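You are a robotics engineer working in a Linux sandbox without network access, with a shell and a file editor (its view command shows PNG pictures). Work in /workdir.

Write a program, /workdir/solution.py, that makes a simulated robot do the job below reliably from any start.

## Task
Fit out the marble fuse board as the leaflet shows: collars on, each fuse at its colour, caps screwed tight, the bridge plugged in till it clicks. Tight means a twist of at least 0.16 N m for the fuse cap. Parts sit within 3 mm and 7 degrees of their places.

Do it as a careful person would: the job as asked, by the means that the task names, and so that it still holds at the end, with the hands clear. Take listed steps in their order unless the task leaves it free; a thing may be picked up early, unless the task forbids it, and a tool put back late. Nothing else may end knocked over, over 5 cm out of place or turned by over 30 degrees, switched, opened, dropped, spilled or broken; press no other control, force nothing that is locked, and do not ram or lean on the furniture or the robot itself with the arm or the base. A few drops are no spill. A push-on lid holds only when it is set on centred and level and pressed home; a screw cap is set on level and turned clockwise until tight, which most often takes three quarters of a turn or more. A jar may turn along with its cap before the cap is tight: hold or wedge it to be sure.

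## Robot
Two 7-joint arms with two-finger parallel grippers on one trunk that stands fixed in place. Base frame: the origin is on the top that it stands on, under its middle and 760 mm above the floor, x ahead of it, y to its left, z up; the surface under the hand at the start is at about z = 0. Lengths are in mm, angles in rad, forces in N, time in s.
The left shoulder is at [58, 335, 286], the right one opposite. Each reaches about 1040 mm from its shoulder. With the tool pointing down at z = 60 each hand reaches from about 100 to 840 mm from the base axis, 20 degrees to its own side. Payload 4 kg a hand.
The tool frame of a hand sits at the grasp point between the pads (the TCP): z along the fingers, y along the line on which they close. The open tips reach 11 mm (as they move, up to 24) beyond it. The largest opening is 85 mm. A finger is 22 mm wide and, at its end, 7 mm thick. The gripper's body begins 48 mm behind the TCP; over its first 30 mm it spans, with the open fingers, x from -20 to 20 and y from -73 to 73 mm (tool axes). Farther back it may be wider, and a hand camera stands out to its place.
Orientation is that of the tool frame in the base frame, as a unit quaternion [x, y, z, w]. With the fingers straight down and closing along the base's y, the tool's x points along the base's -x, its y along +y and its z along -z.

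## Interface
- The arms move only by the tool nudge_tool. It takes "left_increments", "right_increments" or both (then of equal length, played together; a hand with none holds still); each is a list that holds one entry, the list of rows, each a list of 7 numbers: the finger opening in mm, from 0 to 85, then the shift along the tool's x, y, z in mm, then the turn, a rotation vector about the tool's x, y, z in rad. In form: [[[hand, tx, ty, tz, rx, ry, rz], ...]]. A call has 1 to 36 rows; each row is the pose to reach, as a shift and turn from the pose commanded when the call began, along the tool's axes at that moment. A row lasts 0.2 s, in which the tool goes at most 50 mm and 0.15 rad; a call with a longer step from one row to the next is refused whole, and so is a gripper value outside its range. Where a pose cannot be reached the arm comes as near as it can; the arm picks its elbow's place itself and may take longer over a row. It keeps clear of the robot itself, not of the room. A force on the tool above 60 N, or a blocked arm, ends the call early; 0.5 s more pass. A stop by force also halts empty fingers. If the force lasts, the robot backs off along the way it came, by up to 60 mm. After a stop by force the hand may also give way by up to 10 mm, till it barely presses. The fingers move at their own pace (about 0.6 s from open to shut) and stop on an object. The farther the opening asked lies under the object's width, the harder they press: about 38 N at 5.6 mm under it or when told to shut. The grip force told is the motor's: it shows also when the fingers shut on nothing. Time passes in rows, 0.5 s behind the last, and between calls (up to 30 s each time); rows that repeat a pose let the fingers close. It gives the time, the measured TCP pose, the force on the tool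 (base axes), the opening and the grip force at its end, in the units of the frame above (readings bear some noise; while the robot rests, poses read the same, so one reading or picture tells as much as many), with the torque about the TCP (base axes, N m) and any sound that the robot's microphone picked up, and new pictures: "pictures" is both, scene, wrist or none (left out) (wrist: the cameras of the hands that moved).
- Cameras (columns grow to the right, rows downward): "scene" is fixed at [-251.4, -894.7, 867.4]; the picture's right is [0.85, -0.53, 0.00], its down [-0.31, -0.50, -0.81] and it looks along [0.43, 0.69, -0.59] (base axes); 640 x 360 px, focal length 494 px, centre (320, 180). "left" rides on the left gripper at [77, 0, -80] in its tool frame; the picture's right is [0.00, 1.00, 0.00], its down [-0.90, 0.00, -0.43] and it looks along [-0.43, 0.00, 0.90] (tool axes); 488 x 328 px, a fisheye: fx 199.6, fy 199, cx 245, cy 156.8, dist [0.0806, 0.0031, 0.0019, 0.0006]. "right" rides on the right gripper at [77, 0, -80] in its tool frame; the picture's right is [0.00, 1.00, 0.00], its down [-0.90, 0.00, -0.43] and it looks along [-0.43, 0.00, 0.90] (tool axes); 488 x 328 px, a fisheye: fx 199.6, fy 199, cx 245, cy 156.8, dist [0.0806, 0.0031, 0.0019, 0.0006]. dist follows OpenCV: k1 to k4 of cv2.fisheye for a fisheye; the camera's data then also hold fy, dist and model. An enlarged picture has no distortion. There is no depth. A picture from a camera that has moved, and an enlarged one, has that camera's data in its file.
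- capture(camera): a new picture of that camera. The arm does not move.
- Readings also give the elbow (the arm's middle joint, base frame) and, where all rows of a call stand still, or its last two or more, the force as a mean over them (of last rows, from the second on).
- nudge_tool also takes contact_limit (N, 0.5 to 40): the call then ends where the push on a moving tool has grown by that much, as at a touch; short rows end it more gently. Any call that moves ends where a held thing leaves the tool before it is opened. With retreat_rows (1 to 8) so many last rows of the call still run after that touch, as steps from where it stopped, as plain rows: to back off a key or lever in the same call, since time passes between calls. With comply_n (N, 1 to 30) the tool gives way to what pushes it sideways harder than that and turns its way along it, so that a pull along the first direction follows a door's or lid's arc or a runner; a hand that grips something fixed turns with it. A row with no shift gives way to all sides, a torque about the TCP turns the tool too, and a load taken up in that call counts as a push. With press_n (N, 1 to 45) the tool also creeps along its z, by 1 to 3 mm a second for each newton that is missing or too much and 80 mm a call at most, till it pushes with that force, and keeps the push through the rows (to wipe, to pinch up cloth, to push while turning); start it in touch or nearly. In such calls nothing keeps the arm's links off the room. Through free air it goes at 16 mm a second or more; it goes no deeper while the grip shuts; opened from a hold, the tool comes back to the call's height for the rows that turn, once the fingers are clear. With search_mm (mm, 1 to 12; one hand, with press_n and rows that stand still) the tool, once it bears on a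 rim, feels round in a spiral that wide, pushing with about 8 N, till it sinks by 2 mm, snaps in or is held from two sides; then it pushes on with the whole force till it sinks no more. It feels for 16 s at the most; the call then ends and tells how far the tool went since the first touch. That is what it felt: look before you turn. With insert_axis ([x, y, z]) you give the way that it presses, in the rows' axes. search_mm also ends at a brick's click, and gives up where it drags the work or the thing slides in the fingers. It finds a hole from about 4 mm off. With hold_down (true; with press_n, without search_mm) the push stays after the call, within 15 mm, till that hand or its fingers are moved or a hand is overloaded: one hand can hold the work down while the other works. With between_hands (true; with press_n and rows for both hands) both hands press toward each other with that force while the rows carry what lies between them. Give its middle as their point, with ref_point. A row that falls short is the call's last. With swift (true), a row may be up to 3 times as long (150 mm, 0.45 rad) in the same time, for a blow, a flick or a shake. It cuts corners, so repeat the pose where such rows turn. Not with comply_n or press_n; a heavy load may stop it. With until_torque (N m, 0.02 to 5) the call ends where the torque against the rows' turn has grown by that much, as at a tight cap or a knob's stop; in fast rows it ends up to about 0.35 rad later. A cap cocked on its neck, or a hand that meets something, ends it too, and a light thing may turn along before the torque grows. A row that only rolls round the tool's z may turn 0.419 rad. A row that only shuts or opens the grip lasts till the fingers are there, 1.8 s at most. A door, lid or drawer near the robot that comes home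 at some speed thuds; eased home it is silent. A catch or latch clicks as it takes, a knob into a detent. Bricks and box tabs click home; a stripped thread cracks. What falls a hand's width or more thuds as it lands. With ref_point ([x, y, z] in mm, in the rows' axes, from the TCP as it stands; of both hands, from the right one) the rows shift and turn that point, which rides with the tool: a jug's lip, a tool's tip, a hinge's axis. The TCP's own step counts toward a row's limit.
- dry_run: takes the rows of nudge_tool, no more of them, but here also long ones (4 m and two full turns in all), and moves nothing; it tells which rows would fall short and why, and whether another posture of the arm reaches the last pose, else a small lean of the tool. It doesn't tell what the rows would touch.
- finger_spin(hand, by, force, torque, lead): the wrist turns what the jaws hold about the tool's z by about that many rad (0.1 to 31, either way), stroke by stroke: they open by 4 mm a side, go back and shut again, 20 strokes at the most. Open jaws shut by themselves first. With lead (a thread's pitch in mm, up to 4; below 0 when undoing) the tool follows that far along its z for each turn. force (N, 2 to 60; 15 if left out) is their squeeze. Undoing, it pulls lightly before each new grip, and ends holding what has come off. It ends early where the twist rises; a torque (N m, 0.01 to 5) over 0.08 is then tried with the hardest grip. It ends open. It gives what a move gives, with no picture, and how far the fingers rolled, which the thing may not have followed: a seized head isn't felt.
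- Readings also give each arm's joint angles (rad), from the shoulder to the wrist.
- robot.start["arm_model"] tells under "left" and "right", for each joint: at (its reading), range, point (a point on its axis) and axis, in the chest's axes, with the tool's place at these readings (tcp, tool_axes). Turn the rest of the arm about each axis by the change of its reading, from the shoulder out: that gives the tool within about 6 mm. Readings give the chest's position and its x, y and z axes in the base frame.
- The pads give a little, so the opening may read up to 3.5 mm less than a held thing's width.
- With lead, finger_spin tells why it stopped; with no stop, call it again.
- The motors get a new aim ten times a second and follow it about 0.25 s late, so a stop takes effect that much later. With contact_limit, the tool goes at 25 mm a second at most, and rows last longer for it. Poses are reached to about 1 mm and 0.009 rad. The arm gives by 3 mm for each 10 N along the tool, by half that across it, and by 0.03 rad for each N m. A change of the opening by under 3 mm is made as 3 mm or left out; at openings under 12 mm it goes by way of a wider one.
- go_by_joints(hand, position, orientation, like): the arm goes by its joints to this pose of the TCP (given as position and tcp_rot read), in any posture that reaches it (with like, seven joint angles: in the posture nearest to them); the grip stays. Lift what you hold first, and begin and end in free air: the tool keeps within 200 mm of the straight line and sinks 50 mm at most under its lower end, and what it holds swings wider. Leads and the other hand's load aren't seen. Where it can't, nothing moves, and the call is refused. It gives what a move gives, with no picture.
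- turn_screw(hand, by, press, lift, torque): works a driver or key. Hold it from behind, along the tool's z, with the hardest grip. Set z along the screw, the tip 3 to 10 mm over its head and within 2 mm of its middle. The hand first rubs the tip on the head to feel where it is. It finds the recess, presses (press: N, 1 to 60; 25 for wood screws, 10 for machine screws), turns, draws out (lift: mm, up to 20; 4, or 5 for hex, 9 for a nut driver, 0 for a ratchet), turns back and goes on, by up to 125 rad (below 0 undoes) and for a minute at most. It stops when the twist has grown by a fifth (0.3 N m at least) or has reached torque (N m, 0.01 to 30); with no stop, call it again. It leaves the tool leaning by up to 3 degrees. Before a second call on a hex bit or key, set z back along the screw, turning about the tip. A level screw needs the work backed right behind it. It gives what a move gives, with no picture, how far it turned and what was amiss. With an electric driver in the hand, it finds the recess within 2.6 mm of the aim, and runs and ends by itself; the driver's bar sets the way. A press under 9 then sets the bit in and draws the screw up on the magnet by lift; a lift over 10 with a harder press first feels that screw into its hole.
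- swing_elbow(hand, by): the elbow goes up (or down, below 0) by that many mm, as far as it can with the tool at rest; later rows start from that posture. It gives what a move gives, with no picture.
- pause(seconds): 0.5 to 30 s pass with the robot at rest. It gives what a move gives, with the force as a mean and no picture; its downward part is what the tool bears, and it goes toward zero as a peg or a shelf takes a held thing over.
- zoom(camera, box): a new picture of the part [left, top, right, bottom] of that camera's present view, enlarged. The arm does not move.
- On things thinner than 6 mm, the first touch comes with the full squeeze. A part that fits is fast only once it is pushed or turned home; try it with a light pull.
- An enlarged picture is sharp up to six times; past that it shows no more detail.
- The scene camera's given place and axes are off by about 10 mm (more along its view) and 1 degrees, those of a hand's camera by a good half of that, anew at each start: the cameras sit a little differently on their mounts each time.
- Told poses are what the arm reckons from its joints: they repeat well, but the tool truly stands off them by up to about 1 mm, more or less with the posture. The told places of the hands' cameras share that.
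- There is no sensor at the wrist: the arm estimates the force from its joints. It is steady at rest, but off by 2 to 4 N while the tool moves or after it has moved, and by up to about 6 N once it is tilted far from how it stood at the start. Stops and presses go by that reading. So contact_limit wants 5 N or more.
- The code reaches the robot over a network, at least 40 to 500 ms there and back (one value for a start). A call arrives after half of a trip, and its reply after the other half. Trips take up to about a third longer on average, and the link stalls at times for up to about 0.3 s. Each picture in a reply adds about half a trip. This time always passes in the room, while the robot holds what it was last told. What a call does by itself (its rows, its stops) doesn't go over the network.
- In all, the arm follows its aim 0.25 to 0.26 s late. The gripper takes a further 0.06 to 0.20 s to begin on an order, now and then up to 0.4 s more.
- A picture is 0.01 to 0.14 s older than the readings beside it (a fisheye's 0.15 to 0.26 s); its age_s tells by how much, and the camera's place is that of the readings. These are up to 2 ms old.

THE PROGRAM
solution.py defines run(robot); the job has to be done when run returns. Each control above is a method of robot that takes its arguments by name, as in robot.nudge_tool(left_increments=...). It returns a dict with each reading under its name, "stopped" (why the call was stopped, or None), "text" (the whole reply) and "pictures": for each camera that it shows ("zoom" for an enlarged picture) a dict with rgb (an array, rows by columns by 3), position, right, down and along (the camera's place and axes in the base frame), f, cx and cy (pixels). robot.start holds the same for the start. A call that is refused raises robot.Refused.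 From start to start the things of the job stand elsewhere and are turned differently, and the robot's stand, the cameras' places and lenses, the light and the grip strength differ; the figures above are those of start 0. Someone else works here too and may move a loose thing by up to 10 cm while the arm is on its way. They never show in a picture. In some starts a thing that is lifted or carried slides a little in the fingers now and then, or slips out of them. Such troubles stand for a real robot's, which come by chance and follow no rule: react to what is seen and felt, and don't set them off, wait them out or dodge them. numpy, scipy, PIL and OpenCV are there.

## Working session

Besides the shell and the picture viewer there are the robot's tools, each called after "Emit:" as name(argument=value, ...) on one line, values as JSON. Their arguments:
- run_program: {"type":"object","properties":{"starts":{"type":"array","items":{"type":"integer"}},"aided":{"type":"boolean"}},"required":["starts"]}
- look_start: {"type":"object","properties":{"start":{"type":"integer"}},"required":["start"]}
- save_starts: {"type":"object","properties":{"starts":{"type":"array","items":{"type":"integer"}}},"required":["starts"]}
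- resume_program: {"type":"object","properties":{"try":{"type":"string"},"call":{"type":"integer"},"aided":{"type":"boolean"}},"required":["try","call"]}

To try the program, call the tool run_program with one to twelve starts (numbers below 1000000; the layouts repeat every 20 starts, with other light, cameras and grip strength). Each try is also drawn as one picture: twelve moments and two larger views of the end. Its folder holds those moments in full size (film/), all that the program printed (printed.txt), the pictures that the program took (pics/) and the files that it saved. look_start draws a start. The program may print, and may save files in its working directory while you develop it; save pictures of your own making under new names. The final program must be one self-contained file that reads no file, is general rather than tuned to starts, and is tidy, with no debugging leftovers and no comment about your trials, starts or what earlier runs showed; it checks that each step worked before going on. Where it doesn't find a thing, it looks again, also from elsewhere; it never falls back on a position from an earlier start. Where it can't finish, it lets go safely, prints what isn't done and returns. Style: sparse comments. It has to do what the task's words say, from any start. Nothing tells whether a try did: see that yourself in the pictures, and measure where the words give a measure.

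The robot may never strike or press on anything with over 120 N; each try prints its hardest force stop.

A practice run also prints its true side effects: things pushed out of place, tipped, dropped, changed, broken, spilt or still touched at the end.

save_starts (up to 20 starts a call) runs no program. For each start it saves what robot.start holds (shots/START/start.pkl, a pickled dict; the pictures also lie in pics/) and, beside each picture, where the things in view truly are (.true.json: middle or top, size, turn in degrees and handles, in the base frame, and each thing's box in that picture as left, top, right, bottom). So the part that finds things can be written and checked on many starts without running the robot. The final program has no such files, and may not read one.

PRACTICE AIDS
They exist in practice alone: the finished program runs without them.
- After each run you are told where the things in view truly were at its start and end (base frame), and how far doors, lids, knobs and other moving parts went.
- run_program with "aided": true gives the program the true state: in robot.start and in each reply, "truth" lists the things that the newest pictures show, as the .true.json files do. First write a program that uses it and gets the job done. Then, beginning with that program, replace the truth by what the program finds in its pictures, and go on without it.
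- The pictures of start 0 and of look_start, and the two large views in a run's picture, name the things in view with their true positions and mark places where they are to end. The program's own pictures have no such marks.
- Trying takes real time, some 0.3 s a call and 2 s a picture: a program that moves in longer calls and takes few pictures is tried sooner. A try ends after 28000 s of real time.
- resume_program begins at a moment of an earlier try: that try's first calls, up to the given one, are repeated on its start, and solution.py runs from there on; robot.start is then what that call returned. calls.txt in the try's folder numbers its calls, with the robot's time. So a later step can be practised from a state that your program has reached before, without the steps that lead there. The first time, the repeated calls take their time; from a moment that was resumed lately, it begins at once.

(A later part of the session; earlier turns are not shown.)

```bash
cd /workdir; cat src/f_plan*
```

```text
# ---------------------------------------------------------------- planning

SIDE = {'left': 1, 'right': -1}
SWIVELS = np.array([0.45, 0.1, 0.75, -0.3])
LEANS = (0.0, 0.18, 0.32, 0.45, 0.58, -0.2, -0.38)
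STEEPEST = np.cos(0.66)

# Things of unknown height stand beyond the free ground: how far out the hand and wrist may be, by their height.
HEIGHTS, LEEWAY = (0, 200, 330, 375, 376), (-30, -20, 60, 110, 999)
SHELL = np.r_[hand_model(60).edges[::5, :3], Solid(*[tube(DARK, (z - 60, z), 52) for z in (-170, -280)], pitch=25).edges[:, :3]]

# The widths that the jaws can close on; then, for each way in, the tool's pitch from the part's top,
# the height at which it aims, and how far the finger tips go past that.
QUARTER = np.pi / 2
GRIPS = {
    'collar': ((50,), ((0, 3.5, 0), (QUARTER, 9, 12), (-QUARTER, 9, 12))),
    'fuse': ((22,), ((0, 33.5, 0), (QUARTER, 19, 8.5), (-QUARTER, 19, 8.5), (np.pi, 28, 0))),
    'cap': ((38,), ((0, 14, 0), (QUARTER, 20, 14), (-QUARTER, 20, 14), (np.pi, 26, 0))),
    'bridge': ((18, 40), ((0, 22, 0), (QUARTER, 27, 6), (-QUARTER, 27, 6), (np.pi, 32, 0))),
}


@dataclasses.dataclass
class Grip:
    """The tool's pose in a part's frame, and the openings before and after closing."""
    pose: np.ndarray
    width: float
    opening: float
    cost: float


def grips(kind, spare, shallow):
    """The grips across a part and, dearer, those on its two ends."""
    (widths, ways), length = GRIPS[kind.split()[-1]], MODELS[kind].high[2]
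    ways = [(*way, 0) for way in ways] + [(QUARTER, length / 2, ways[1][2], roll) for roll in (QUARTER, -QUARTER)]
    for (k, width), (pitch, height, past, roll), lean in itertools.product(enumerate(widths), ways, LEANS):
        width, depth = length if roll else width, past - 11 * abs(np.sin(lean)) - shallow
        pose = turn(Z * k * QUARTER) @ shift(z=height) @ downward(0, pitch) @ turn(Z * roll) @ shift(z=depth)
        cost = (0.7 if lean > 0 else 1.6) * lean ** 2 + 0.4 * abs(lean) + 0.2 * k + 0.12 * shallow + 0.05 * (17 - spare) + abs(roll)
        yield Grip(pose @ turn(Y * lean) @ shift(z=-tip_reach(width)), width, width + spare, cost)


def spins(kind):
    """The turns about its axis that leave a part as it is."""
    count = 2 if kind == 'bridge' else 24
    return np.array([turn(Z * 2 * np.pi * k / count) for k in range(count)])


def from_top(hold):
    return hold[2, 2] < -STEEPEST


def clearance(points, things):
    """Least distance of each set of points from the table and the things, as far as it is under 14."""
    gaps = np.minimum(points[..., 2], 14)
    low = points[..., 2] < 115
    places, least = points[low], gaps[low]
    for solid, pose in things:
        near = np.flatnonzero(np.all(np.abs(places[:, :2] - apply(pose, solid.middle)[:2]) < solid.radius + 14, 1))
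        least[near] = np.minimum(least[near], solid.distance(apply(inv(pose), places[near])))
    gaps[low] = least
    return gaps.min(-1)


def least_gap(points, others):
    squares = np.sum(points ** 2, -1)[..., None] - 2 * points @ others.T + np.sum(others ** 2, -1)
    return np.sqrt(np.maximum(squares.min((-1, -2)), 0))


def squeeze(gap, least, enough):
    """A cost that grows as the gap narrows, and is infinite under the least."""
    return np.where(gap < least, np.inf, 2 * (np.maximum(enough - gap, 0) / (enough - least)) ** 2)


def effort(q_a, q_b):
    return 0.14 * np.abs(q_a - q_b).max(-1)


class Planner:
    """Chooses among poses of a hand by reach, by room and by the way there."""

    def __init__(self, rig, scene):
        self.rig, self.scene, self.shunned = rig, scene, []
        self.posts = np.array([(*arm.shoulder[:2], z) for arm in rig.arms.values() for z in range(0, 330, 40)]
                              + [(0, 0, z) for z in range(0, 800, 40)], float)
        self.homes = {}
        for hand in HANDS:
            poses = [shift(250, 620 * SIDE[hand], 450) @ downward(yaw * SIDE[hand], 0.15) for yaw in (0.3, 0.0, -0.3)]
            self.homes[hand] = self.best(hand, poses, alone=True, start=0.0)

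    def straying(self, poses):
        points = apply(poses, SHELL)
        return 0.08 * np.maximum(0, self.scene.beyond(points) - np.interp(points[..., 2], HEIGHTS, LEEWAY)).max(-1)

    def lifting(self, path):
        """How much higher a path must run to pass over what may stand beyond the free ground, without dips."""
        points = apply(path, SHELL)
        lift = np.maximum(0, np.interp(self.scene.beyond(points), LEEWAY, HEIGHTS) - points[..., 2]).max(-1)
        lift = ndimage.maximum_filter1d(lift, 5)
        return np.minimum(np.maximum.accumulate(lift), np.maximum.accumulate(lift[::-1])[::-1])

    def rate(self, hand, poses, openings=(85,), but=None, alone=False):
        """Costs and joint angles, for each pose and each place of the elbow."""
        arm, poses = self.rig.arms[hand], np.array(poses)
        cost, q = np.full((len(poses), len(SWIVELS)), np.inf), np.zeros((len(poses), len(SWIVELS), 7))
        span = norm(poses[:, :3, 3] - arm.hand * poses[:, :3, 2] - arm.shoulder, axis=1)
        live = np.flatnonzero((span > 245) & (span < arm.upper + arm.fore - 10))
        if not len(live):
            return cost, q
        points = apply(poses[live], np.concatenate([hand_model(round(o)).edges[k % 2::2, :3] for k, o in enumerate(openings)]))
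        things = self.scene.things(but)
        own = squeeze(clearance(points + 6 * Z, things), 1.5, 11) + self.straying(poses[live])
        own += np.where(clearance(points, things) < 1.2, np.inf, 0)
        own += squeeze(least_gap(points[:, ::3], self.posts) - LIMB, 8, 45)
        for pose in (pose for h, pose in self.shunned if h == hand):
            far, angle = apart(pose, poses[live])
            own += 2.0 * ((far < 25) & (angle < 0.3))
        live, own = live[own < 50], own[own < 50]
        if not len(live):
            return cost, q
        swivels = np.tile(SWIVELS * SIDE[hand], len(live))
        found, reached = arm.solve(np.repeat(poses[live], len(SWIVELS), 0), swivels)
        others = self.posts[norm(self.posts[:, :2] - arm.shoulder[:2], axis=1) > 1]
        if not alone:
            others = np.r_[others, self.rig.arms[OTHER[hand]].bones(self.homes[OTHER[hand]].q[None])[0]]
        posture = squeeze(arm.room(found) * reached, 0.1, 0.45) + squeeze(least_gap(arm.bones(found), others) - 2 * LIMB, 5, 60)
        cost[live] = own[:, None] + posture.reshape(len(live), -1) + 0.9 * (SWIVELS - SWIVELS[0]) ** 2
        q[live] = found.reshape(len(live), -1, 7)
        return cost, q

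    def best(self, hand, poses, extra=0.0, start=1.0, **options):
        cost, q = self.rate(hand, poses, **options)
        cost = cost + np.reshape(extra, (-1, 1)) + start * effort(q, self.rig.joints(hand))
        k, s = np.unravel_index(cost.argmin(), cost.shape)
        return Stance(hand, np.array(poses[k]), q[k, s], cost[k, s])

    def route(self, stance, level):
        """Poses and joint angles of a way on which the joints turn about evenly, the hand and its load above the level."""
        rig, hand, arm, share = self.rig, stance.hand, self.rig.arms[stance.hand], np.linspace(0, 1, 31)[:, None]
        now, q = rig.pose(hand), rig.joints(hand)
        seeds = q + share * (stance.q - q)
        path = arm.forward(seeds)[2]
        straight = now[:3, 3] + share * (stance.pose[:3, 3] - now[:3, 3])
        bow = path[:, :3, 3] - path[0, :3, 3] - share * (path[-1, :3, 3] - path[0, :3, 3])
        bow[:, 2] = np.maximum(bow[:, 2], 0)
        path[0], path[-1], seeds, ways = now, stance.pose, np.array([q, *seeds, stance.q]), []
        for width in (1.0, 0.7, 0.4, 0.1):
            path[:, :3, 3] = straight + width * bow
            path[:, 2, 3] += np.maximum(0, level - rig.lowest(hand, path))
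            lift = self.lifting(path)
            poses = np.array([now, *[shift(z=z) @ pose for z, pose in zip(lift, path)], path[-1]])
            joints, reached = arm.solve(poses, arm.swivel(seeds), seeds)
            stuck = np.mean(~reached | (arm.room(joints) < 0.02))
            tight = max(0, LIMB + 15 - least_gap(apply(poses, SHELL[::3]), self.posts).min())
            ways.append((lift.max() - 100 * width + 3000 * stuck + 10 * tight, poses, joints))
            if ways[-1][0] < 30 - 100 * width:
                break
        return min(ways, key=lambda way: way[0])[1:]

    def overlook(self, hand, spot, far, yaws):
        """A stance with the camera that far above the spot, and the fingers out of its way."""
        mount, poses = self.rig.cameras[hand].mount, []
        for yaw in yaws:
            tool = downward(yaw, 0.42)
            sight = (tool @ mount)[:3, :3] @ unit(np.array([0, -0.14, 1]))
            poses.append(shift(*(np.r_[spot[:2], 0] - far * sight - (tool @ mount)[:3, 3])) @ tool)
        return self.best(hand, poses)

    def setting(self, hand, kind, hold, width, seat, start=1.0):
        """The stance in which a held part is at its seat."""
        return self.best(hand, seat @ spins(kind) @ inv(hold), openings=(width, width + 10), start=start)

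    def taking(self, part, seat):
        """The stance and grip in which to take a loose part, so that it can be brought to the seat."""
        hands = sorted(HANDS, key=lambda hand: norm(part.middle - self.rig.arms[hand].shoulder))
        best = None
        for (spare, shallow), hand in itertools.product(((17, 0), (10, 0), (12, 4), (12, 8)), hands):
            found = self.takings(hand, part, seat, list(grips(part.kind, spare, shallow)))
            if found and (best is None or found[0].cost < best[0].cost):
                best = found
            if best and best[0].cost < (3.0 if from_top(inv(best[1].pose)) else 6.0) + 0.4 * (17 - spare + shallow):
                break
        return best

    def takings(self, hand, part, seat, choices):
        found, direct, turns = [], [], spins(part.kind)
        for grip in choices:
            poses = part.pose @ turns @ grip.pose
            poses = poses[(poses[:, 2, 2] < -STEEPEST) & (np.abs(poses[:, 2, 1]) < np.abs(poses[:, 2, 1]).min() + 0.25)]
            if len(poses):
                cost, q = self.rate(hand, poses, (grip.opening, grip.width), but=part)
                cost += grip.cost + 3 * poses[:, 2, 1:2] ** 2 + effort(q, self.rig.joints(hand))
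                if np.isfinite(cost.min()):
                    direct.append((cost.min(), grip, poses, cost, q))
        for least, grip, poses, cost, q in sorted(direct, key=lambda d: d[0])[:4]:
            if found and least > min(f[0].cost for f in found) - 0.2:
                break
            if from_top(inv(grip.pose)):
                then, then_q = self.rate(hand, seat @ turns @ grip.pose, (grip.width, grip.width + 10))
                cost = cost + (then.ravel() + effort(q[:, :, None], then_q.reshape(-1, 7))).min(-1)
            else:
                k, s = np.unravel_index(cost.argmin(), cost.shape)
                meeting = self.meeting(hand, part.kind, inv(grip.pose), grip.width, seat, q[k, s])
                cost = cost + (1 + meeting[0].cost if meeting else 6)
            k, s = np.unravel_index(cost.argmin(), cost.shape)
            if np.isfinite(cost[k, s]):
                found.append((Stance(hand, poses[k], q[k, s], cost[k, s]), grip))
        return min(found, key=lambda f: f[0].cost, default=None)

    def second_grips(self, taker, kind, hold, width, seat):
        """The grips from the top in which the other hand can take over a held part and set it."""
        given = np.concatenate([hand_model(round(w)).edges[:, :3] for w in (width, width + 12)])
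        found = []
        for grip in (g for shallow in (0, 5) for g in grips(kind, 14, shallow) if from_top(inv(g.pose))):
            poses = hold @ spins(kind) @ grip.pose
            poses = poses[np.abs(poses[:, 1, 1]) < 0.14]
            costs = []
            for pose in poses:
                gap = min(hand_model(round(w)).distance(apply(inv(pose), given)).min() for w in (grip.width, grip.opening))
                costs.append(grip.cost + squeeze(gap, 2.5, 12))
            found += [(cost, grip, inv(hold) @ pose) for cost, pose in zip(costs, poses) if np.isfinite(cost)]
        setting, kept = {}, []
        for cost, grip, pose in sorted(found, key=lambda f: f[0])[:12]:
            if id(grip) not in setting:
                setting[id(grip)] = self.setting(taker, kind, inv(grip.pose), grip.width, seat, start=0.0)
            stance = setting[id(grip)]
            if np.isfinite(stance.cost):
                kept.append((Grip(pose, grip.width, grip.opening, cost + stance.cost), stance))
        return sorted(kept, key=lambda k: k[0].cost)[:4]

    def meeting(self, giver, kind, hold, width, seat, start):
        """The giver's stance, the taker's stance and its grip, for passing a part from hand to hand."""
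        taker, best = OTHER[giver], None
        leans = np.array([turn(Z * yaw) @ turn(Y * pitch) for yaw in (0, -0.35, 0.35) for pitch in (0, -0.4, 0.4, -0.8, 0.8)])
        for grip, setting in self.second_grips(taker, kind, hold, width, seat):
            a, b = inv(hold)[:3, 2], grip.pose[:3, 2]
            across = unit(b - a) * SIDE[giver]
            ahead = unit(np.cross(a + b + 0.05 * inv(hold)[:3, 0], across))
            level = np.eye(4)
            level[:3, :3] = ahead, across, np.cross(ahead, across)
            parts = np.concatenate([shift(x, 0, 215) @ leans @ level @ shift(*-MODELS[kind].middle) for x in (290, 340, 390)])
            give, give_q = self.rate(giver, parts @ inv(hold), (width,), alone=True)
            take, take_q = self.rate(taker, parts @ grip.pose, (grip.opening,), alone=True)
            give += effort(give_q, start)
            take += effort(take_q, self.homes[taker].q) + effort(take_q, setting.q)
            cost = give.min(1) + take.min(1) + grip.cost
            k = cost.argmin()
            if np.isfinite(cost[k]) and (best is None or cost[k] < best[0].cost):
                best = (Stance(giver, parts[k] @ inv(hold), give_q[k, give[k].argmin()], cost[k]),
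                        Stance(taker, parts[k] @ grip.pose, take_q[k, take[k].argmin()], cost[k]), grip)
        return best

    def turning(self, pose, hand):
        """A stance with the tool upright in the pose, of a hand that can roll all the way round there."""
        poses, found = pose @ spins('cap'), []
        for other in HANDS:
            cost = np.sort(self.rate(other, poses, (48,))[0][:, 0])[:14].mean()
            found.append((cost + 0.7 * (other != hand), other))
        return self.best(min(found)[1], poses, openings=(48,))
```

```bash
cd /workdir; sed -n 1,300p src/g_job*
```

```text
# ---------------------------------------------------------------- the job

@dataclasses.dataclass(eq=False)
class Slot:
    """A part's place on the board; the heights of its foot clear above it, set down and home; how far it may stand proud."""
    name: str
    kind: str
    place: tuple
    clear: float
    rest: float
    home: float
    proud: float = 3.5

    def seat(self, height):
        return shift(*self.place, height)


SLOTS = [*[Slot(f'collar on the {colour} socket', 'collar', at, 66, 36, 36, 9) for colour, at in SOCKETS.items()],
         *[Slot(f'{colour} fuse', f'{colour} fuse', at, 63, 28, 28) for colour, at in SOCKETS.items()],
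         *[Slot(f'cap on the {colour} socket', 'cap', at, 85, 59, 48) for colour, at in SOCKETS.items()],
         Slot('bridge', 'bridge', PLUG, 47, 24, 24, 7)]
PITCH = 3.66
TWIST = 0.32
ATTEMPTS = 8
OUTLOOKS = {hand: np.array([305.0, 280 * SIDE[hand], 0]) for hand in HANDS}
EVERY_YAW = np.arange(24) * np.pi / 12


def canonical(kind, pose):
    """The same part at the same place: a collar with its upper face up, a round part with its y axis level."""
    if kind == 'collar' and pose[2, 2] < 0:
        pose = pose @ shift(z=18) @ turn(X * np.pi)
    if kind != 'bridge' and abs(pose[2, 2]) < 0.998:
        pose = pose @ turn(Z * np.arctan2(pose[2, 1], pose[2, 0]))
    return pose


class Job:
    def __init__(self, robot):
        self.rig = Rig(robot)
        self.scene = Scene([(ARM_BASE, shift(*at)) for at in [(0, 0), *[arm.shoulder[:2] for arm in self.rig.arms.values()]]])
        self.planner = Planner(self.rig, self.scene)
        self.done, self.entered, self.false = [], [], []
        self.changed = self.snaps = self.hanging = None

    def run(self):
        try:
            if self.persist('finding the board', self.begin):
                all(self.persist(slot.name, functools.partial(self.fill, slot)) for slot in SLOTS)
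        finally:
            self.end()

    def persist(self, name, step):
        for attempt in range(ATTEMPTS):
            try:
                if attempt:
                    self.withdraw()
                step()
                return True
            except Trouble as trouble:
                print(f'{name}: {trouble}')
                if self.rig.load:
                    self.rig.load.failures += 1
        return False

    def fill(self, slot):
        if slot in self.entered and slot not in self.scene.fitted and not self.rig.load:
            self.inspect(slot)
        if slot not in self.scene.fitted:
            if self.rig.load and self.rig.load.failures > 2:
                self.put_down()
            if not self.rig.load:
                self.fetch(slot)
            if not from_top(self.rig.load.hold):
                self.pass_over(slot)
            self.insert(slot)
        if slot.kind == 'cap':
            self.screw(slot)
        if slot.kind == 'bridge' and self.rig.snaps == self.snaps:
            self.press_home(slot)
        self.done.append(slot)

    def end(self):
        for step in (self.withdraw, self.put_down, self.withdraw, *[functools.partial(self.park, hand) for hand in HANDS]):
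            try:
                step()
            except Trouble as trouble:
                print(f'clearing the hands: {trouble}')
        left = [slot.name for slot in SLOTS if slot not in self.done]
        print('Not done: ' + ', '.join(left) if left else 'The fuse board is fitted out.')

    # ------------------------------------------------------------ getting about

    @property
    def level(self):
        """The height at which a hand and its load pass over everything that belongs to the job."""
        tops = [apply(pose, solid.edges[:, :3])[:, 2].max() for solid, pose in self.scene.things()]
        return max([60.0, *tops]) + 26 + 25 * min(self.rig.knocks, 3)

    def travel(self, stance):
        """Takes a hand to its stance or, where that lies under the level, straight above it."""
        rig, hand, arm = self.rig, stance.hand, self.rig.arms[stance.hand]
        path, joints = self.planner.route(stance, self.level)
        rows = paced(path, 44.0)
        own = arm.follow(rig.joints(hand), np.r_[rows, paced([path[-1], stance.pose], 44.0)])
        swivel = arm.swivel(own)
        if (arm.room(own).min() > min(0.15, arm.room(rig.joints(hand)) - 0.03) and np.abs(swivel).max() < 1.1
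                and abs(swivel[-1] - arm.swivel(stance.q)[0]) < 0.6):
            try:
                rig.play(hand, rows)
                return
            except FellShort:
                path, joints = self.planner.route(stance, self.level)
        for stage in arm.stages(joints):
            rig.by_joints(hand, path[stage], joints[stage])
        rig.line(hand, path[-1])

    def park(self, hand):
        home = self.planner.homes[hand]
        if not self.rig.is_at(hand, home.pose, 20):
            self.travel(home)

    def go(self, stance):
        """Takes a hand to its stance, or above it, with the other hand out of the way."""
        if not np.isfinite(stance.cost):
            raise Trouble('no posture of the arm leaves enough room')
        self.park(OTHER[stance.hand])
        self.travel(stance)

    def withdraw(self):
        """Lets go of what is not a load, and lifts both hands."""
        rig = self.rig
        for hand in HANDS:
            if not rig.holds(hand) and rig.opening[hand] < rig.width(hand) - 1 and rig.width(hand) > 7:
                rig.fingers(hand, rig.width(hand) + 10)
        if norm(rig.pose('left')[:3, 3] - rig.pose('right')[:3, 3]) < 120:
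            hand = OTHER[rig.load.hand] if rig.load else 'left'
            rig.line(hand, rig.pose(hand) @ shift(z=-80))
        for hand in HANDS:
            rig.rise(hand, self.level)

    # ------------------------------------------------------------ looking

    def begin(self):
        stances = [self.planner.overlook(hand, OUTLOOKS[hand], 405, np.arange(-0.6, 0.7, 0.15)) for hand in HANDS]
        for stance in stances:
            self.travel(stance)
        self.find_board([self.look(hand, (320, 0, 0), 210) for hand in HANDS])
        for stance in stances:
            self.calibrate(stance.hand)
            self.travel(stance)
            self.take_stock(stance.hand, OUTLOOKS[stance.hand], 250)

    def find_board(self, views=()):
        """Finds the board in the views, or else from one place after another above the table."""
        scene, hand = self.scene, self.rig.load.hand if self.rig.load else None
        board = find_board(views, scene.robot)
        for spot in ((300, 0), (300, 150), (300, -150), (380, 0), (220, 0)):
            if board is not None:
                break
            looker = hand or HANDS[spot[1] < 0]
            self.go(self.planner.overlook(looker, spot, 380, EVERY_YAW))
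            board = find_board([self.look(looker, (*spot, 0), 220)], scene.robot)
        if board is None:
            raise Trouble('the board is not to be seen')
        scene.board = levelled(board)
        scene.note_free()

    def calibrate(self, hand):
        """Fits the camera's place on the tool to views of the board from two heights and two sides."""
        rig, scene, camera = self.rig, self.scene, self.rig.cameras[hand]
        middle = scene.board[:3, 3]
        poses, views = np.array([shift(*middle[:2], 215) @ downward(yaw) for yaw in EVERY_YAW]), []
        for _ in range(2):
            self.go(self.planner.best(hand, poses))
            views.append(rig.look(hand, middle, 150))
            poses = poses[apart(rig.pose(hand), poses)[1] > 2.2]
        rig.line(hand, shift(z=-85) @ rig.pose(hand), step=35.0)
        views.append(rig.look(hand, middle, 140))
        camera.mount, boards = camera.told, []
        for view in views:
            boards.append(find_board([view], scene.robot, boards[-1] if boards else scene.board))
            if boards[-1] is None:
                raise Trouble('the board is not to be seen')
        shown = [(view, *view.surface(BOARD, board, scene.robot, 40)) for view, board in zip(views, boards)]
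        camera.white = np.median(np.concatenate([v.colours(pixels[stuff == WHITE]) for v, pixels, stuff, _ in shown]), 0)
        board = reconcile(views, boards)
        for reach in (8, 4):
            board, _ = fit(BOARD, board, views, scene.robot, (6, 6, 0.3, 0.002, 0.002, 0.05), reach=reach, mount_doubt=MOUNT_DOUBT)
        if min(fit(BOARD, board, [view], scene.robot, np.full(6, 1e-4), reach=1.5)[1] for view in views) < 0.5:
            camera.mount = camera.told
            raise Trouble('the views of the board do not agree')
        scene.board = levelled(board)

    def look(self, hand, point, half):
        view, load = self.rig.look(hand, point, half), self.rig.load
        if load:
            view.hands.append((CLOSE_UP[load.kind], self.rig.pose(load.hand) @ load.hold))
        return view

    def follow_board(self, view, others=()):
        """The board's pose as the view shows it, or None if it is no longer about where it was."""
        scene = self.scene
        others = [*scene.things(board=False), *others]
        for reach in (4, 15):
            pose, support = fit(BOARD, scene.board, [view], others, (reach, reach, 0.8, 0.004, 0.004, reach / 130), reach=reach)
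            if support > 0.42 and view.likeness(BOARD, pose, others, 40) > 0.5:
                scene.board = levelled(pose)
                return pose
        return None

    def board_in(self, view, others=()):
        pose = self.follow_board(view, others)
        if pose is None:
            self.withdraw()
            self.find_board()
            raise Trouble('the board was not where it had been')
        return pose

    def wanted(self, kind):
        taken = sum(slot.kind == kind for slot in self.scene.fitted) + bool(self.rig.load and self.rig.load.kind == kind)
        return sum(slot.kind == kind for slot in SLOTS) - taken

    def take_stock(self, hand, spot, half, kinds=MODELS):
        """Brings the plates and the loose parts up to date, as far as a look at the spot shows them."""
        scene, view = self.scene, self.look(hand, spot, half)
        for support, (solid, pose) in find_plates(view, [(BOARD, scene.board), *scene.robot]):
            if support > 0.3:
                scene.plates = [p for p in scene.plates if norm((p[1] - pose)[:3, 3]) > 140] + [(solid, pose)]
        search = Search(view, scene)
        hints = search.parts([kind for kind in kinds if self.wanted(kind)])
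        covered = [part for part in scene.loose if part.kind in kinds and search.covers(part)]
        hints += [part for part in covered if all(norm(part.middle - hint.middle) > 15 for hint in hints)]
        scene.loose = [part for part in scene.loose if part not in covered]
        seen = [self.examine(hand, hint, hints) for hint in hints if all(norm(hint.middle - place) > 15 for place in self.false)]
        parts, scene.loose = scene.loose + [part for part in seen if part], []
        for part in sorted(parts, key=lambda part: -part.score):
            if len(self.candidates(part.kind)) < self.wanted(part.kind) and all(norm(part.middle - p.middle) > 22 for p in scene.loose):
                scene.loose.append(part)
        scene.note_free(view)

    def survey(self, spot, kind, closely):
        """Looks down on the spot from high up and, if the kind does not show, at the places around it one by one."""
        hand = HANDS[int(spot[1] < 0)]
        spot = np.clip([*spot[:2], 0], (200, -430, 0), (380, 430, 0))
        yaws = EVERY_YAW[6:19] if closely > 1 else np.arange(-0.9, 1, 0.15)
        self.go(self.planner.overlook(hand, spot, 405, yaws))
        if abs(spot[1] - self.scene.board[1, 3]) < 330 and self.follow_board(self.look(hand, self.scene.board[:3, 3], 170)) is None:
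            self.find_board()
            self.go(self.planner.overlook(hand, spot, 405, yaws))
        self.take_stock(hand, spot, 250)
        for x, y in itertools.product((0, -150, 150), repeat=2) if closely else ():
            if self.candidates(kind):
                return
            self.take_stock(hand, spot + (x, y, 0), 120, [kind])

    def candidates(self, kind):
        return sorted((part for part in self.scene.loose if part.kind == kind), key=lambda part: -part.score)

    def examine(self, hand, part, others):
        """Looks closely at a loose part from where the hand is; the part as it now shows, or None."""
        view = self.look(hand, part.middle, 70)
        search = Search(view, self.scene, [(p.solid, p.pose) for p in others if norm(p.middle - part.middle) > 60])
        seen = [search.settle(p.kind, p.pose) for p in [part, *search.parts([part.kind], part.middle, 30)[:2]]]
        seen.append(search.refit(part))
        return max((p for p in seen if p.score > 0.4 and norm(p.middle - part.middle) < 26), key=lambda p: p.score, default=None)

    # ------------------------------------------------------------ taking a part

    def choose(self, slot):
        """A loose part for the slot, with the stance and the grip to take it in."""
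        rounds = [(spot, closely) for closely in range(3) for spot in (*OUTLOOKS.values(), self.scene.board[:3, 3])]
        if self.changed is not None:
            spot, self.changed = self.changed, None
            self.survey(spot, slot.kind, 1)
        for spot, closely in [(None, 0), *rounds]:
            if spot is not None:
                self.survey(spot, slot.kind, closely)
            plans = []
            for part in self.candidates(slot.kind):
                part.pose = canonical(part.kind, part.pose)
                plan = self.planner.taking(part, self.scene.board @ slot.seat(slot.rest))
                plans += [(part, *plan)] if plan else []
                if plan and plan[0].cost < 2.5:
                    break
            if plans:
                return min(plans, key=lambda plan: plan[1].cost)
        raise Trouble('no such part is to be found within reach')

    def fetch(self, slot):
        rig = self.rig
        part, stance, grip = self.choose(slot)
        for _ in range(4):
            rig.opening[stance.hand] = grip.opening
            self.go(stance)
            hand, before = stance.hand, part
            self.changed = before.middle
            self.scene.loose.remove(before)
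```

```bash
cd /workdir; sed -n 300,600p src/g_job*
```

```text
            self.scene.loose.remove(before)
            part = self.examine(hand, before, self.scene.loose)
            if part is None:
                if before.score < 0.5:
                    self.false.append(before.middle)
                raise Trouble('the part is not where it was')
            self.scene.loose.append(part)
            part.pose = canonical(part.kind, part.pose)
            plan = self.planner.taking(part, self.scene.board @ slot.seat(slot.rest))
            if plan is None:
                raise Trouble('there is no room to take the part')
            stance, grip = plan
            far, angle = apart(shift(z=rig.pose(hand)[2, 3] - stance.pose[2, 3]) @ stance.pose, rig.pose(hand))
            if stance.hand == hand and far < 45 and angle < 0.9:
                break
        try:
            self.take(part, stance, grip)
        except Trouble:
            self.planner.shunned.append((stance.hand, stance.pose))
            raise
        self.changed = None

    def take(self, part, stance, grip):
        rig, hand = self.rig, stance.hand
        rig.opening[hand] = grip.opening
        above = shift(z=rig.pose(hand)[2, 3] - stance.pose[2, 3]) @ stance.pose
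        if not rig.is_at(hand, above, 12):
            self.go(stance)
        if abs(rig.width(hand) - grip.opening) > 3.5:
            rig.fingers(hand, grip.opening)
        if not rig.reaches(stance, stance.pose):
            raise Trouble('the arm cannot get down to the part')
        top = max(apply(p.pose, p.solid.edges[:, :3])[:, 2].max() for p in self.scene.loose if norm(p.middle - part.middle) < 60)
        rise = top + 8 - rig.lowest(hand, stance.pose)
        rig.line(hand, *[shift(z=z) @ stance.pose for z in (max(rise, rig.pose(hand)[2, 3] - stance.pose[2, 3] - 10), rise)])
        rig.feel(hand, stance.pose)
        if not rig.is_at(hand, stance.pose, 3.5):
            raise Trouble('the fingers touched something on the way down')
        width = rig.fingers(hand, 0)
        if abs(width - grip.width) > 4.5:
            rig.fingers(hand, grip.opening)
            raise Trouble('the fingers did not close on the part')
        hold = inv(rig.pose(hand)) @ stance.pose @ inv(grip.pose)
        rig.load = Load(hand, part.kind, hold, width, stance.pose @ inv(grip.pose))
        self.scene.loose.remove(part)
        if rig.feel(hand, shift(z=12) @ rig.pose(hand), force=16.0):
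            rig.load = None
            raise Trouble('the part does not come free')

    def see_load(self, views):
        """Fits the held part's pose in the fingers, where it may have slid or turned."""
        load, tool = self.rig.load, self.rig.pose(self.rig.load.hand)
        solid, given = CLOSE_UP[load.kind], tool @ load.hold
        bare = [copy.copy(view) for view in views]
        for view in bare:
            view.hands = view.hands[:len(HANDS)]

        def attempt(slide, twist, doubt):
            start = shift(z=-slide) @ nudged(tool @ shift(z=15), np.r_[0, 0, 0, Y * twist]) @ given
            pose, support = fit(solid, start, bare, [], (doubt, 1, doubt, 0.012, doubt / 50, 0.01), axes=tool, reach=2 + doubt)
            moved = apply(pose, solid.middle) - apply(given, solid.middle)
            trust = np.exp(-0.013 * norm(moved[:2]) - 0.005 * abs(moved[2]) - 0.2 * apart(given, pose)[1])
            return trust * np.sqrt(support * np.mean([view.likeness(solid, pose, []) for view in bare])), pose

        tries = [attempt(slide, 0, 1.4) for slide in (0, -5, 3, 6, 9, 12.5)] + [attempt(slide, 0, 4) for slide in (0, 7)]
        tries += [attempt(0, twist, 2.2) for twist in (-0.35, -0.15, 0.15, 0.35)]
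        if max(score for score, _ in tries) < 0.52:
            tries += [attempt(slide, twist, 5) for slide in (0, 7, 14) for twist in (-0.5, -0.25, 0, 0.25, 0.5)]
        score, pose = max(tries, key=lambda t: t[0])
        if score < 0.4:
            load.failures += 1
            raise Trouble('the part does not lie in the fingers as it should')
        load.hold = inv(tool) @ pose

    def pass_over(self, slot):
        """Passes a part that was not taken from its top to the other hand, which takes it so."""
        rig, load = self.rig, self.rig.load
        giver, taker = load.hand, OTHER[load.hand]
        plan = self.planner.meeting(giver, load.kind, load.hold, load.width, self.scene.board @ slot.seat(slot.rest), rig.joints(giver))
        if plan is None:
            load.failures += 2
            raise Trouble('the other hand cannot take the part over')
        giving, taking, grip = plan
        try:
            self.go(giving)
            rig.opening[taker] = grip.opening
            back = taking.pose @ shift(z=-85)
            self.travel(Stance(taker, back, rig.arms[taker].adapt(taking.q, back), taking.cost))
            middle = apply(rig.pose(giver) @ load.hold, MODELS[load.kind].middle)
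            self.see_load([self.look(hand, middle, 50) for hand in HANDS])
            goal = rig.pose(giver) @ load.hold @ grip.pose
            if not rig.reaches(taking, goal):
                raise Trouble('the hands cannot meet')
            rig.line(taker, goal @ shift(z=-70), goal @ shift(z=-32))
            rig.feel(taker, goal)
            if not rig.is_at(taker, goal, 4):
                raise Trouble('the taking hand touched something')
            width = rig.fingers(taker, 0)
            if abs(width - grip.width) > 4.5:
                raise Trouble('the taking hand did not close on the part')
        except Trouble:
            self.planner.shunned += [(giver, giving.pose), (taker, taking.pose)]
            raise
        upright = shift(*load.origin[:2, 3], self.scene.ground(load.origin[None, :3, 3])[0])
        rig.load = Load(taker, load.kind, inv(rig.pose(taker)) @ goal @ inv(grip.pose), width, upright)
        rig.fingers(giver, load.width + 12)
        rig.line(giver, rig.pose(giver) @ shift(z=-75))
        self.park(giver)

    def put_down(self):
        """Sets a held part on a bare place near where it was taken, the same way up."""
        rig, load = self.rig, self.rig.load
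        if not load:
            return
        solid = MODELS[load.kind]
        foot = np.r_[apply(load.origin, solid.middle)[:2], apply(load.origin, solid.edges[:, :3])[:, 2].min()]
        poses = np.array([turn(Z * yaw) for yaw in EVERY_YAW]) @ shift(*-foot) @ load.origin @ inv(load.hold)
        spots = [*itertools.islice(self.scene.bare_spots(foot, solid.radius + 14), 0, 30, 3), foot]
        stances = [self.planner.best(load.hand, shift(*spot + 4 * Z) @ poses, 0.01 * norm(spot - foot) + 4 * (spot is foot),
                                     openings=(load.width, load.width + 10)) for spot in spots]
        stance = min(stances, key=lambda stance: stance.cost)
        if np.isfinite(stance.cost):
            self.go(stance)
        pose = rig.pose(load.hand)
        rig.feel(load.hand, shift(z=-rig.lowest(load.hand, pose) - 2) @ pose)
        self.release()
        self.changed = pose[:3, 3]
        self.withdraw()

    def release(self):
        load, self.rig.load = self.rig.load, None
        self.rig.fingers(load.hand, self.rig.width(load.hand) + 10)

    # ------------------------------------------------------------ fitting a part

    def aim(self, slot):
        """Looks at the load and the board together; the tool's pose in which the part rests in its slot."""
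        rig, load = self.rig, self.rig.load
        part, seat = rig.pose(load.hand) @ load.hold, self.scene.board @ slot.seat(slot.rest)
        view = self.look(load.hand, (apply(part, MODELS[load.kind].middle) + seat[:3, 3]) / 2, 85)
        self.see_load([view])
        view.hands[-1] = CLOSE_UP[load.kind], rig.pose(load.hand) @ load.hold
        place = self.board_in(view) @ slot.seat(slot.rest)
        part = rig.pose(load.hand) @ load.hold
        if load.kind == 'bridge':
            seats = shift(*place[:3, 3]) @ turn(rotvec(self.scene.board)) @ spins(load.kind)
            return seats[apart(part, seats)[1].argmin()] @ inv(load.hold)
        tilt = np.cross(part[:3, 2], Z)
        return shift(*place[:3, 3]) @ turn(unit(tilt) * np.arcsin(norm(tilt))) @ shift(*-part[:3, 3]) @ rig.pose(load.hand)

    def insert(self, slot):
        rig, load, hand = self.rig, self.rig.load, self.rig.load.hand
        self.changed = self.scene.board[:3, 3]
        for _ in range(3):
            stance = self.planner.setting(hand, load.kind, load.hold, load.width, self.scene.board @ slot.seat(slot.rest))
            self.go(stance)
            goal = self.aim(slot)
            if apart(goal, stance.pose)[1] < 0.12:
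                break
        if not rig.reaches(stance, goal):
            self.planner.shunned.append((hand, stance.pose))
            raise Trouble('the arm cannot get down to the board')
        above = shift(z=slot.clear - slot.rest)
        for _ in range(3):
            rig.line(hand, shift(z=max(rig.pose(hand)[2, 3] - goal[2, 3] - 8, above[2, 3])) @ goal, above @ goal)
            goal = self.aim(slot)
            if rig.is_at(hand, above @ goal, 3.5):
                break
        self.snaps = rig.snaps
        rig.feel(hand, above @ goal, shift(z=-4) @ goal)
        if rig.pose(hand)[2, 3] - goal[2, 3] > slot.proud:
            rig.press(hand, 20 if load.kind == 'bridge' else 10, search_mm=5)
        if rig.pose(hand)[2, 3] - goal[2, 3] > slot.proud + 1.5 and rig.snaps == self.snaps:
            self.planner.shunned.append((hand, stance.pose))
            raise Trouble('the part does not go into its place')
        if load.kind == 'bridge' and rig.snaps == self.snaps:
            rig.press(hand, 32)
        self.entered.append(slot)
        self.release()
        rig.rise(hand, slot.rest + MODELS[slot.kind].high[2] + 12)
        if slot.kind == 'bridge' and rig.snaps > self.snaps:
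            self.scene.fitted[slot] = slot.kind, slot.seat(slot.home)
        elif self.height_in(hand, slot, slot.rest) is None:
            raise Trouble('the part does not show in its place')
        self.changed = None

    def press_home(self, slot):
        """Pushes on the top of the bridge with shut fingers until it clicks."""
        rig = self.rig
        tips = slot.seat(slot.home + MODELS[slot.kind].high[2] + 8) @ spins('cap')
        poses = np.concatenate([self.scene.board @ tips @ downward(0, lean) @ shift(z=-tip_reach(0)) for lean in (0, 0.2, -0.2)])
        stance = min((self.planner.best(hand, poses, 40 * (1 + poses[:, 2, 2]), openings=(0,)) for hand in HANDS),
                     key=lambda stance: stance.cost)
        hand, board = stance.hand, self.scene.board
        rig.opening[hand] = 40.0
        self.go(stance)
        if self.height_in(hand, slot, slot.home) is None:
            raise Trouble('the bridge is not in its socket')
        goal = self.scene.board @ inv(board) @ stance.pose
        rig.fingers(hand, 0)
        rig.line(hand, shift(z=15) @ goal)
        rig.feel(hand, shift(z=-12) @ goal)
        rig.press(hand, 45)
        if rig.snaps == self.snaps:
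            rig.rows(hand, [[0, *-z * rig.pose(hand)[2, :3], 0, 0, 0] for z in (1, 2, 3, 3)])
        rig.rise(hand, self.level + 15)
        if rig.snaps == self.snaps:
            self.planner.shunned.append((hand, stance.pose))
            raise Trouble('the bridge does not click')

    def fit_in(self, hand, slot, heights):
        """Looks at the slot; the best fit of its part as it stands there straight, and the best as it hangs above."""
        scene, solid = self.scene, CLOSE_UP[slot.kind]
        scene.fitted.pop(slot, None)
        view = self.look(hand, apply(scene.board, np.r_[slot.place, slot.rest + 10]), 80)
        board = self.board_in(view, [(solid, scene.board @ slot.seat(heights[0]))])
        others = scene.things()

        def attempt(start, doubt, reach):
            pose, support = fit(solid, board @ start, [view], others, doubt, reach=reach)
            return Part(slot.kind, inv(board) @ pose, np.sqrt(support * view.likeness(solid, pose, others)))

        straight = [attempt(slot.seat(height), (1.2, 1.2, 2, 0.015, 0.015, 0.02), 3.5) for height in heights]
        askew = [attempt(slot.seat(slot.rest + up) @ turn(0.25 * axis), (2.5, 2.5, 3, 0.12, 0.12, 0.02), 5)
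                 for up in (8, 15) for axis in (0 * X, X, -X, Y, -Y)]
        askew = [part for part in askew if part.pose[2, 3] > slot.rest + 6] + [Part(slot.kind, slot.seat(0), 0.0)]
        return [max(parts, key=lambda part: part.score) for parts in (straight, askew)]

    def height_in(self, hand, slot, *heights):
        """The height of the part if it stands straight in the slot, about as high as expected; it then counts as fitted."""
        part, self.hanging = self.fit_in(hand, slot, heights)
        foot = part.pose[:3, 3]
        if part.score < max(0.54, self.hanging.score - 0.03) or foot[2] > slot.rest + 5.5 or norm(foot[:2] - slot.place) > 3.5:
            return None
        height = float(np.clip(foot[2], slot.home, slot.rest))
        self.scene.fitted[slot] = slot.kind, slot.seat(height)
        return height

    def inspect(self, slot):
        """Looks again, from another side, at a slot over which a part was let go."""
        spot = apply(self.scene.board, np.r_[slot.place, 0])
        hand = HANDS[int(spot[1] < 0)]
        yaws = np.roll(EVERY_YAW, 8 * self.entered.count(slot))[:10]
        self.go(self.planner.best(hand, [shift(*spot[:2], 150) @ downward(yaw) for yaw in yaws]))
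        self.entered.append(slot)
        heights = np.unique([slot.home, (slot.home + slot.rest) / 2, slot.rest])
        if self.height_in(hand, slot, *heights) is None and self.hanging.score > 0.6:
            self.scene.loose.append(Part(slot.kind, self.scene.board @ self.hanging.pose, self.hanging.score))
            self.changed = None

    def screw(self, slot):
        """Runs the cap down its thread until the twist shows that it is tight."""
        rig, scene = self.rig, self.scene
        width = GRIPS['cap'][0][0]

        def grasp(height):
            return scene.board @ slot.seat(height + 15 + tip_reach(width)) @ downward(0)

        def cap_height():
            height = self.height_in(hand, slot, *np.linspace(slot.home, slot.rest, 3))
            if height is None:
                raise Trouble('the cap is not on its socket')
            return height

        busy = min(HANDS, key=lambda hand: norm((rig.pose(hand) - scene.board)[:3, 3]))
        stance = self.planner.turning(grasp(slot.rest), busy)
        hand = stance.hand
        rig.opening[hand] = width + 11
        self.go(stance)
        height = cap_height()
        goal = shift(*grasp(height)[:3, 3] - stance.pose[:3, 3]) @ stance.pose
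        rig.line(hand, shift(z=28) @ goal)
        rig.feel(hand, goal)
        if not rig.is_at(hand, goal, 3.5):
            raise Trouble('the fingers touched something on the way down to the cap')
        rig.call('finger_spin', hand=hand, by=float(2 * np.pi * (height - slot.home) / PITCH + 8), force=25, torque=TWIST, lead=PITCH)
        tight = 'twist' in (rig.state['stopped'] or '')
        rig.opening[hand] = rig.width(hand)
        rig.rise(hand, slot.rest + MODELS['cap'].high[2] + 6)
        if cap_height() > slot.home + 2.5 or not tight:
            raise Trouble('the cap is not down and tight yet')


def run(robot):
    Job(robot).run()
```

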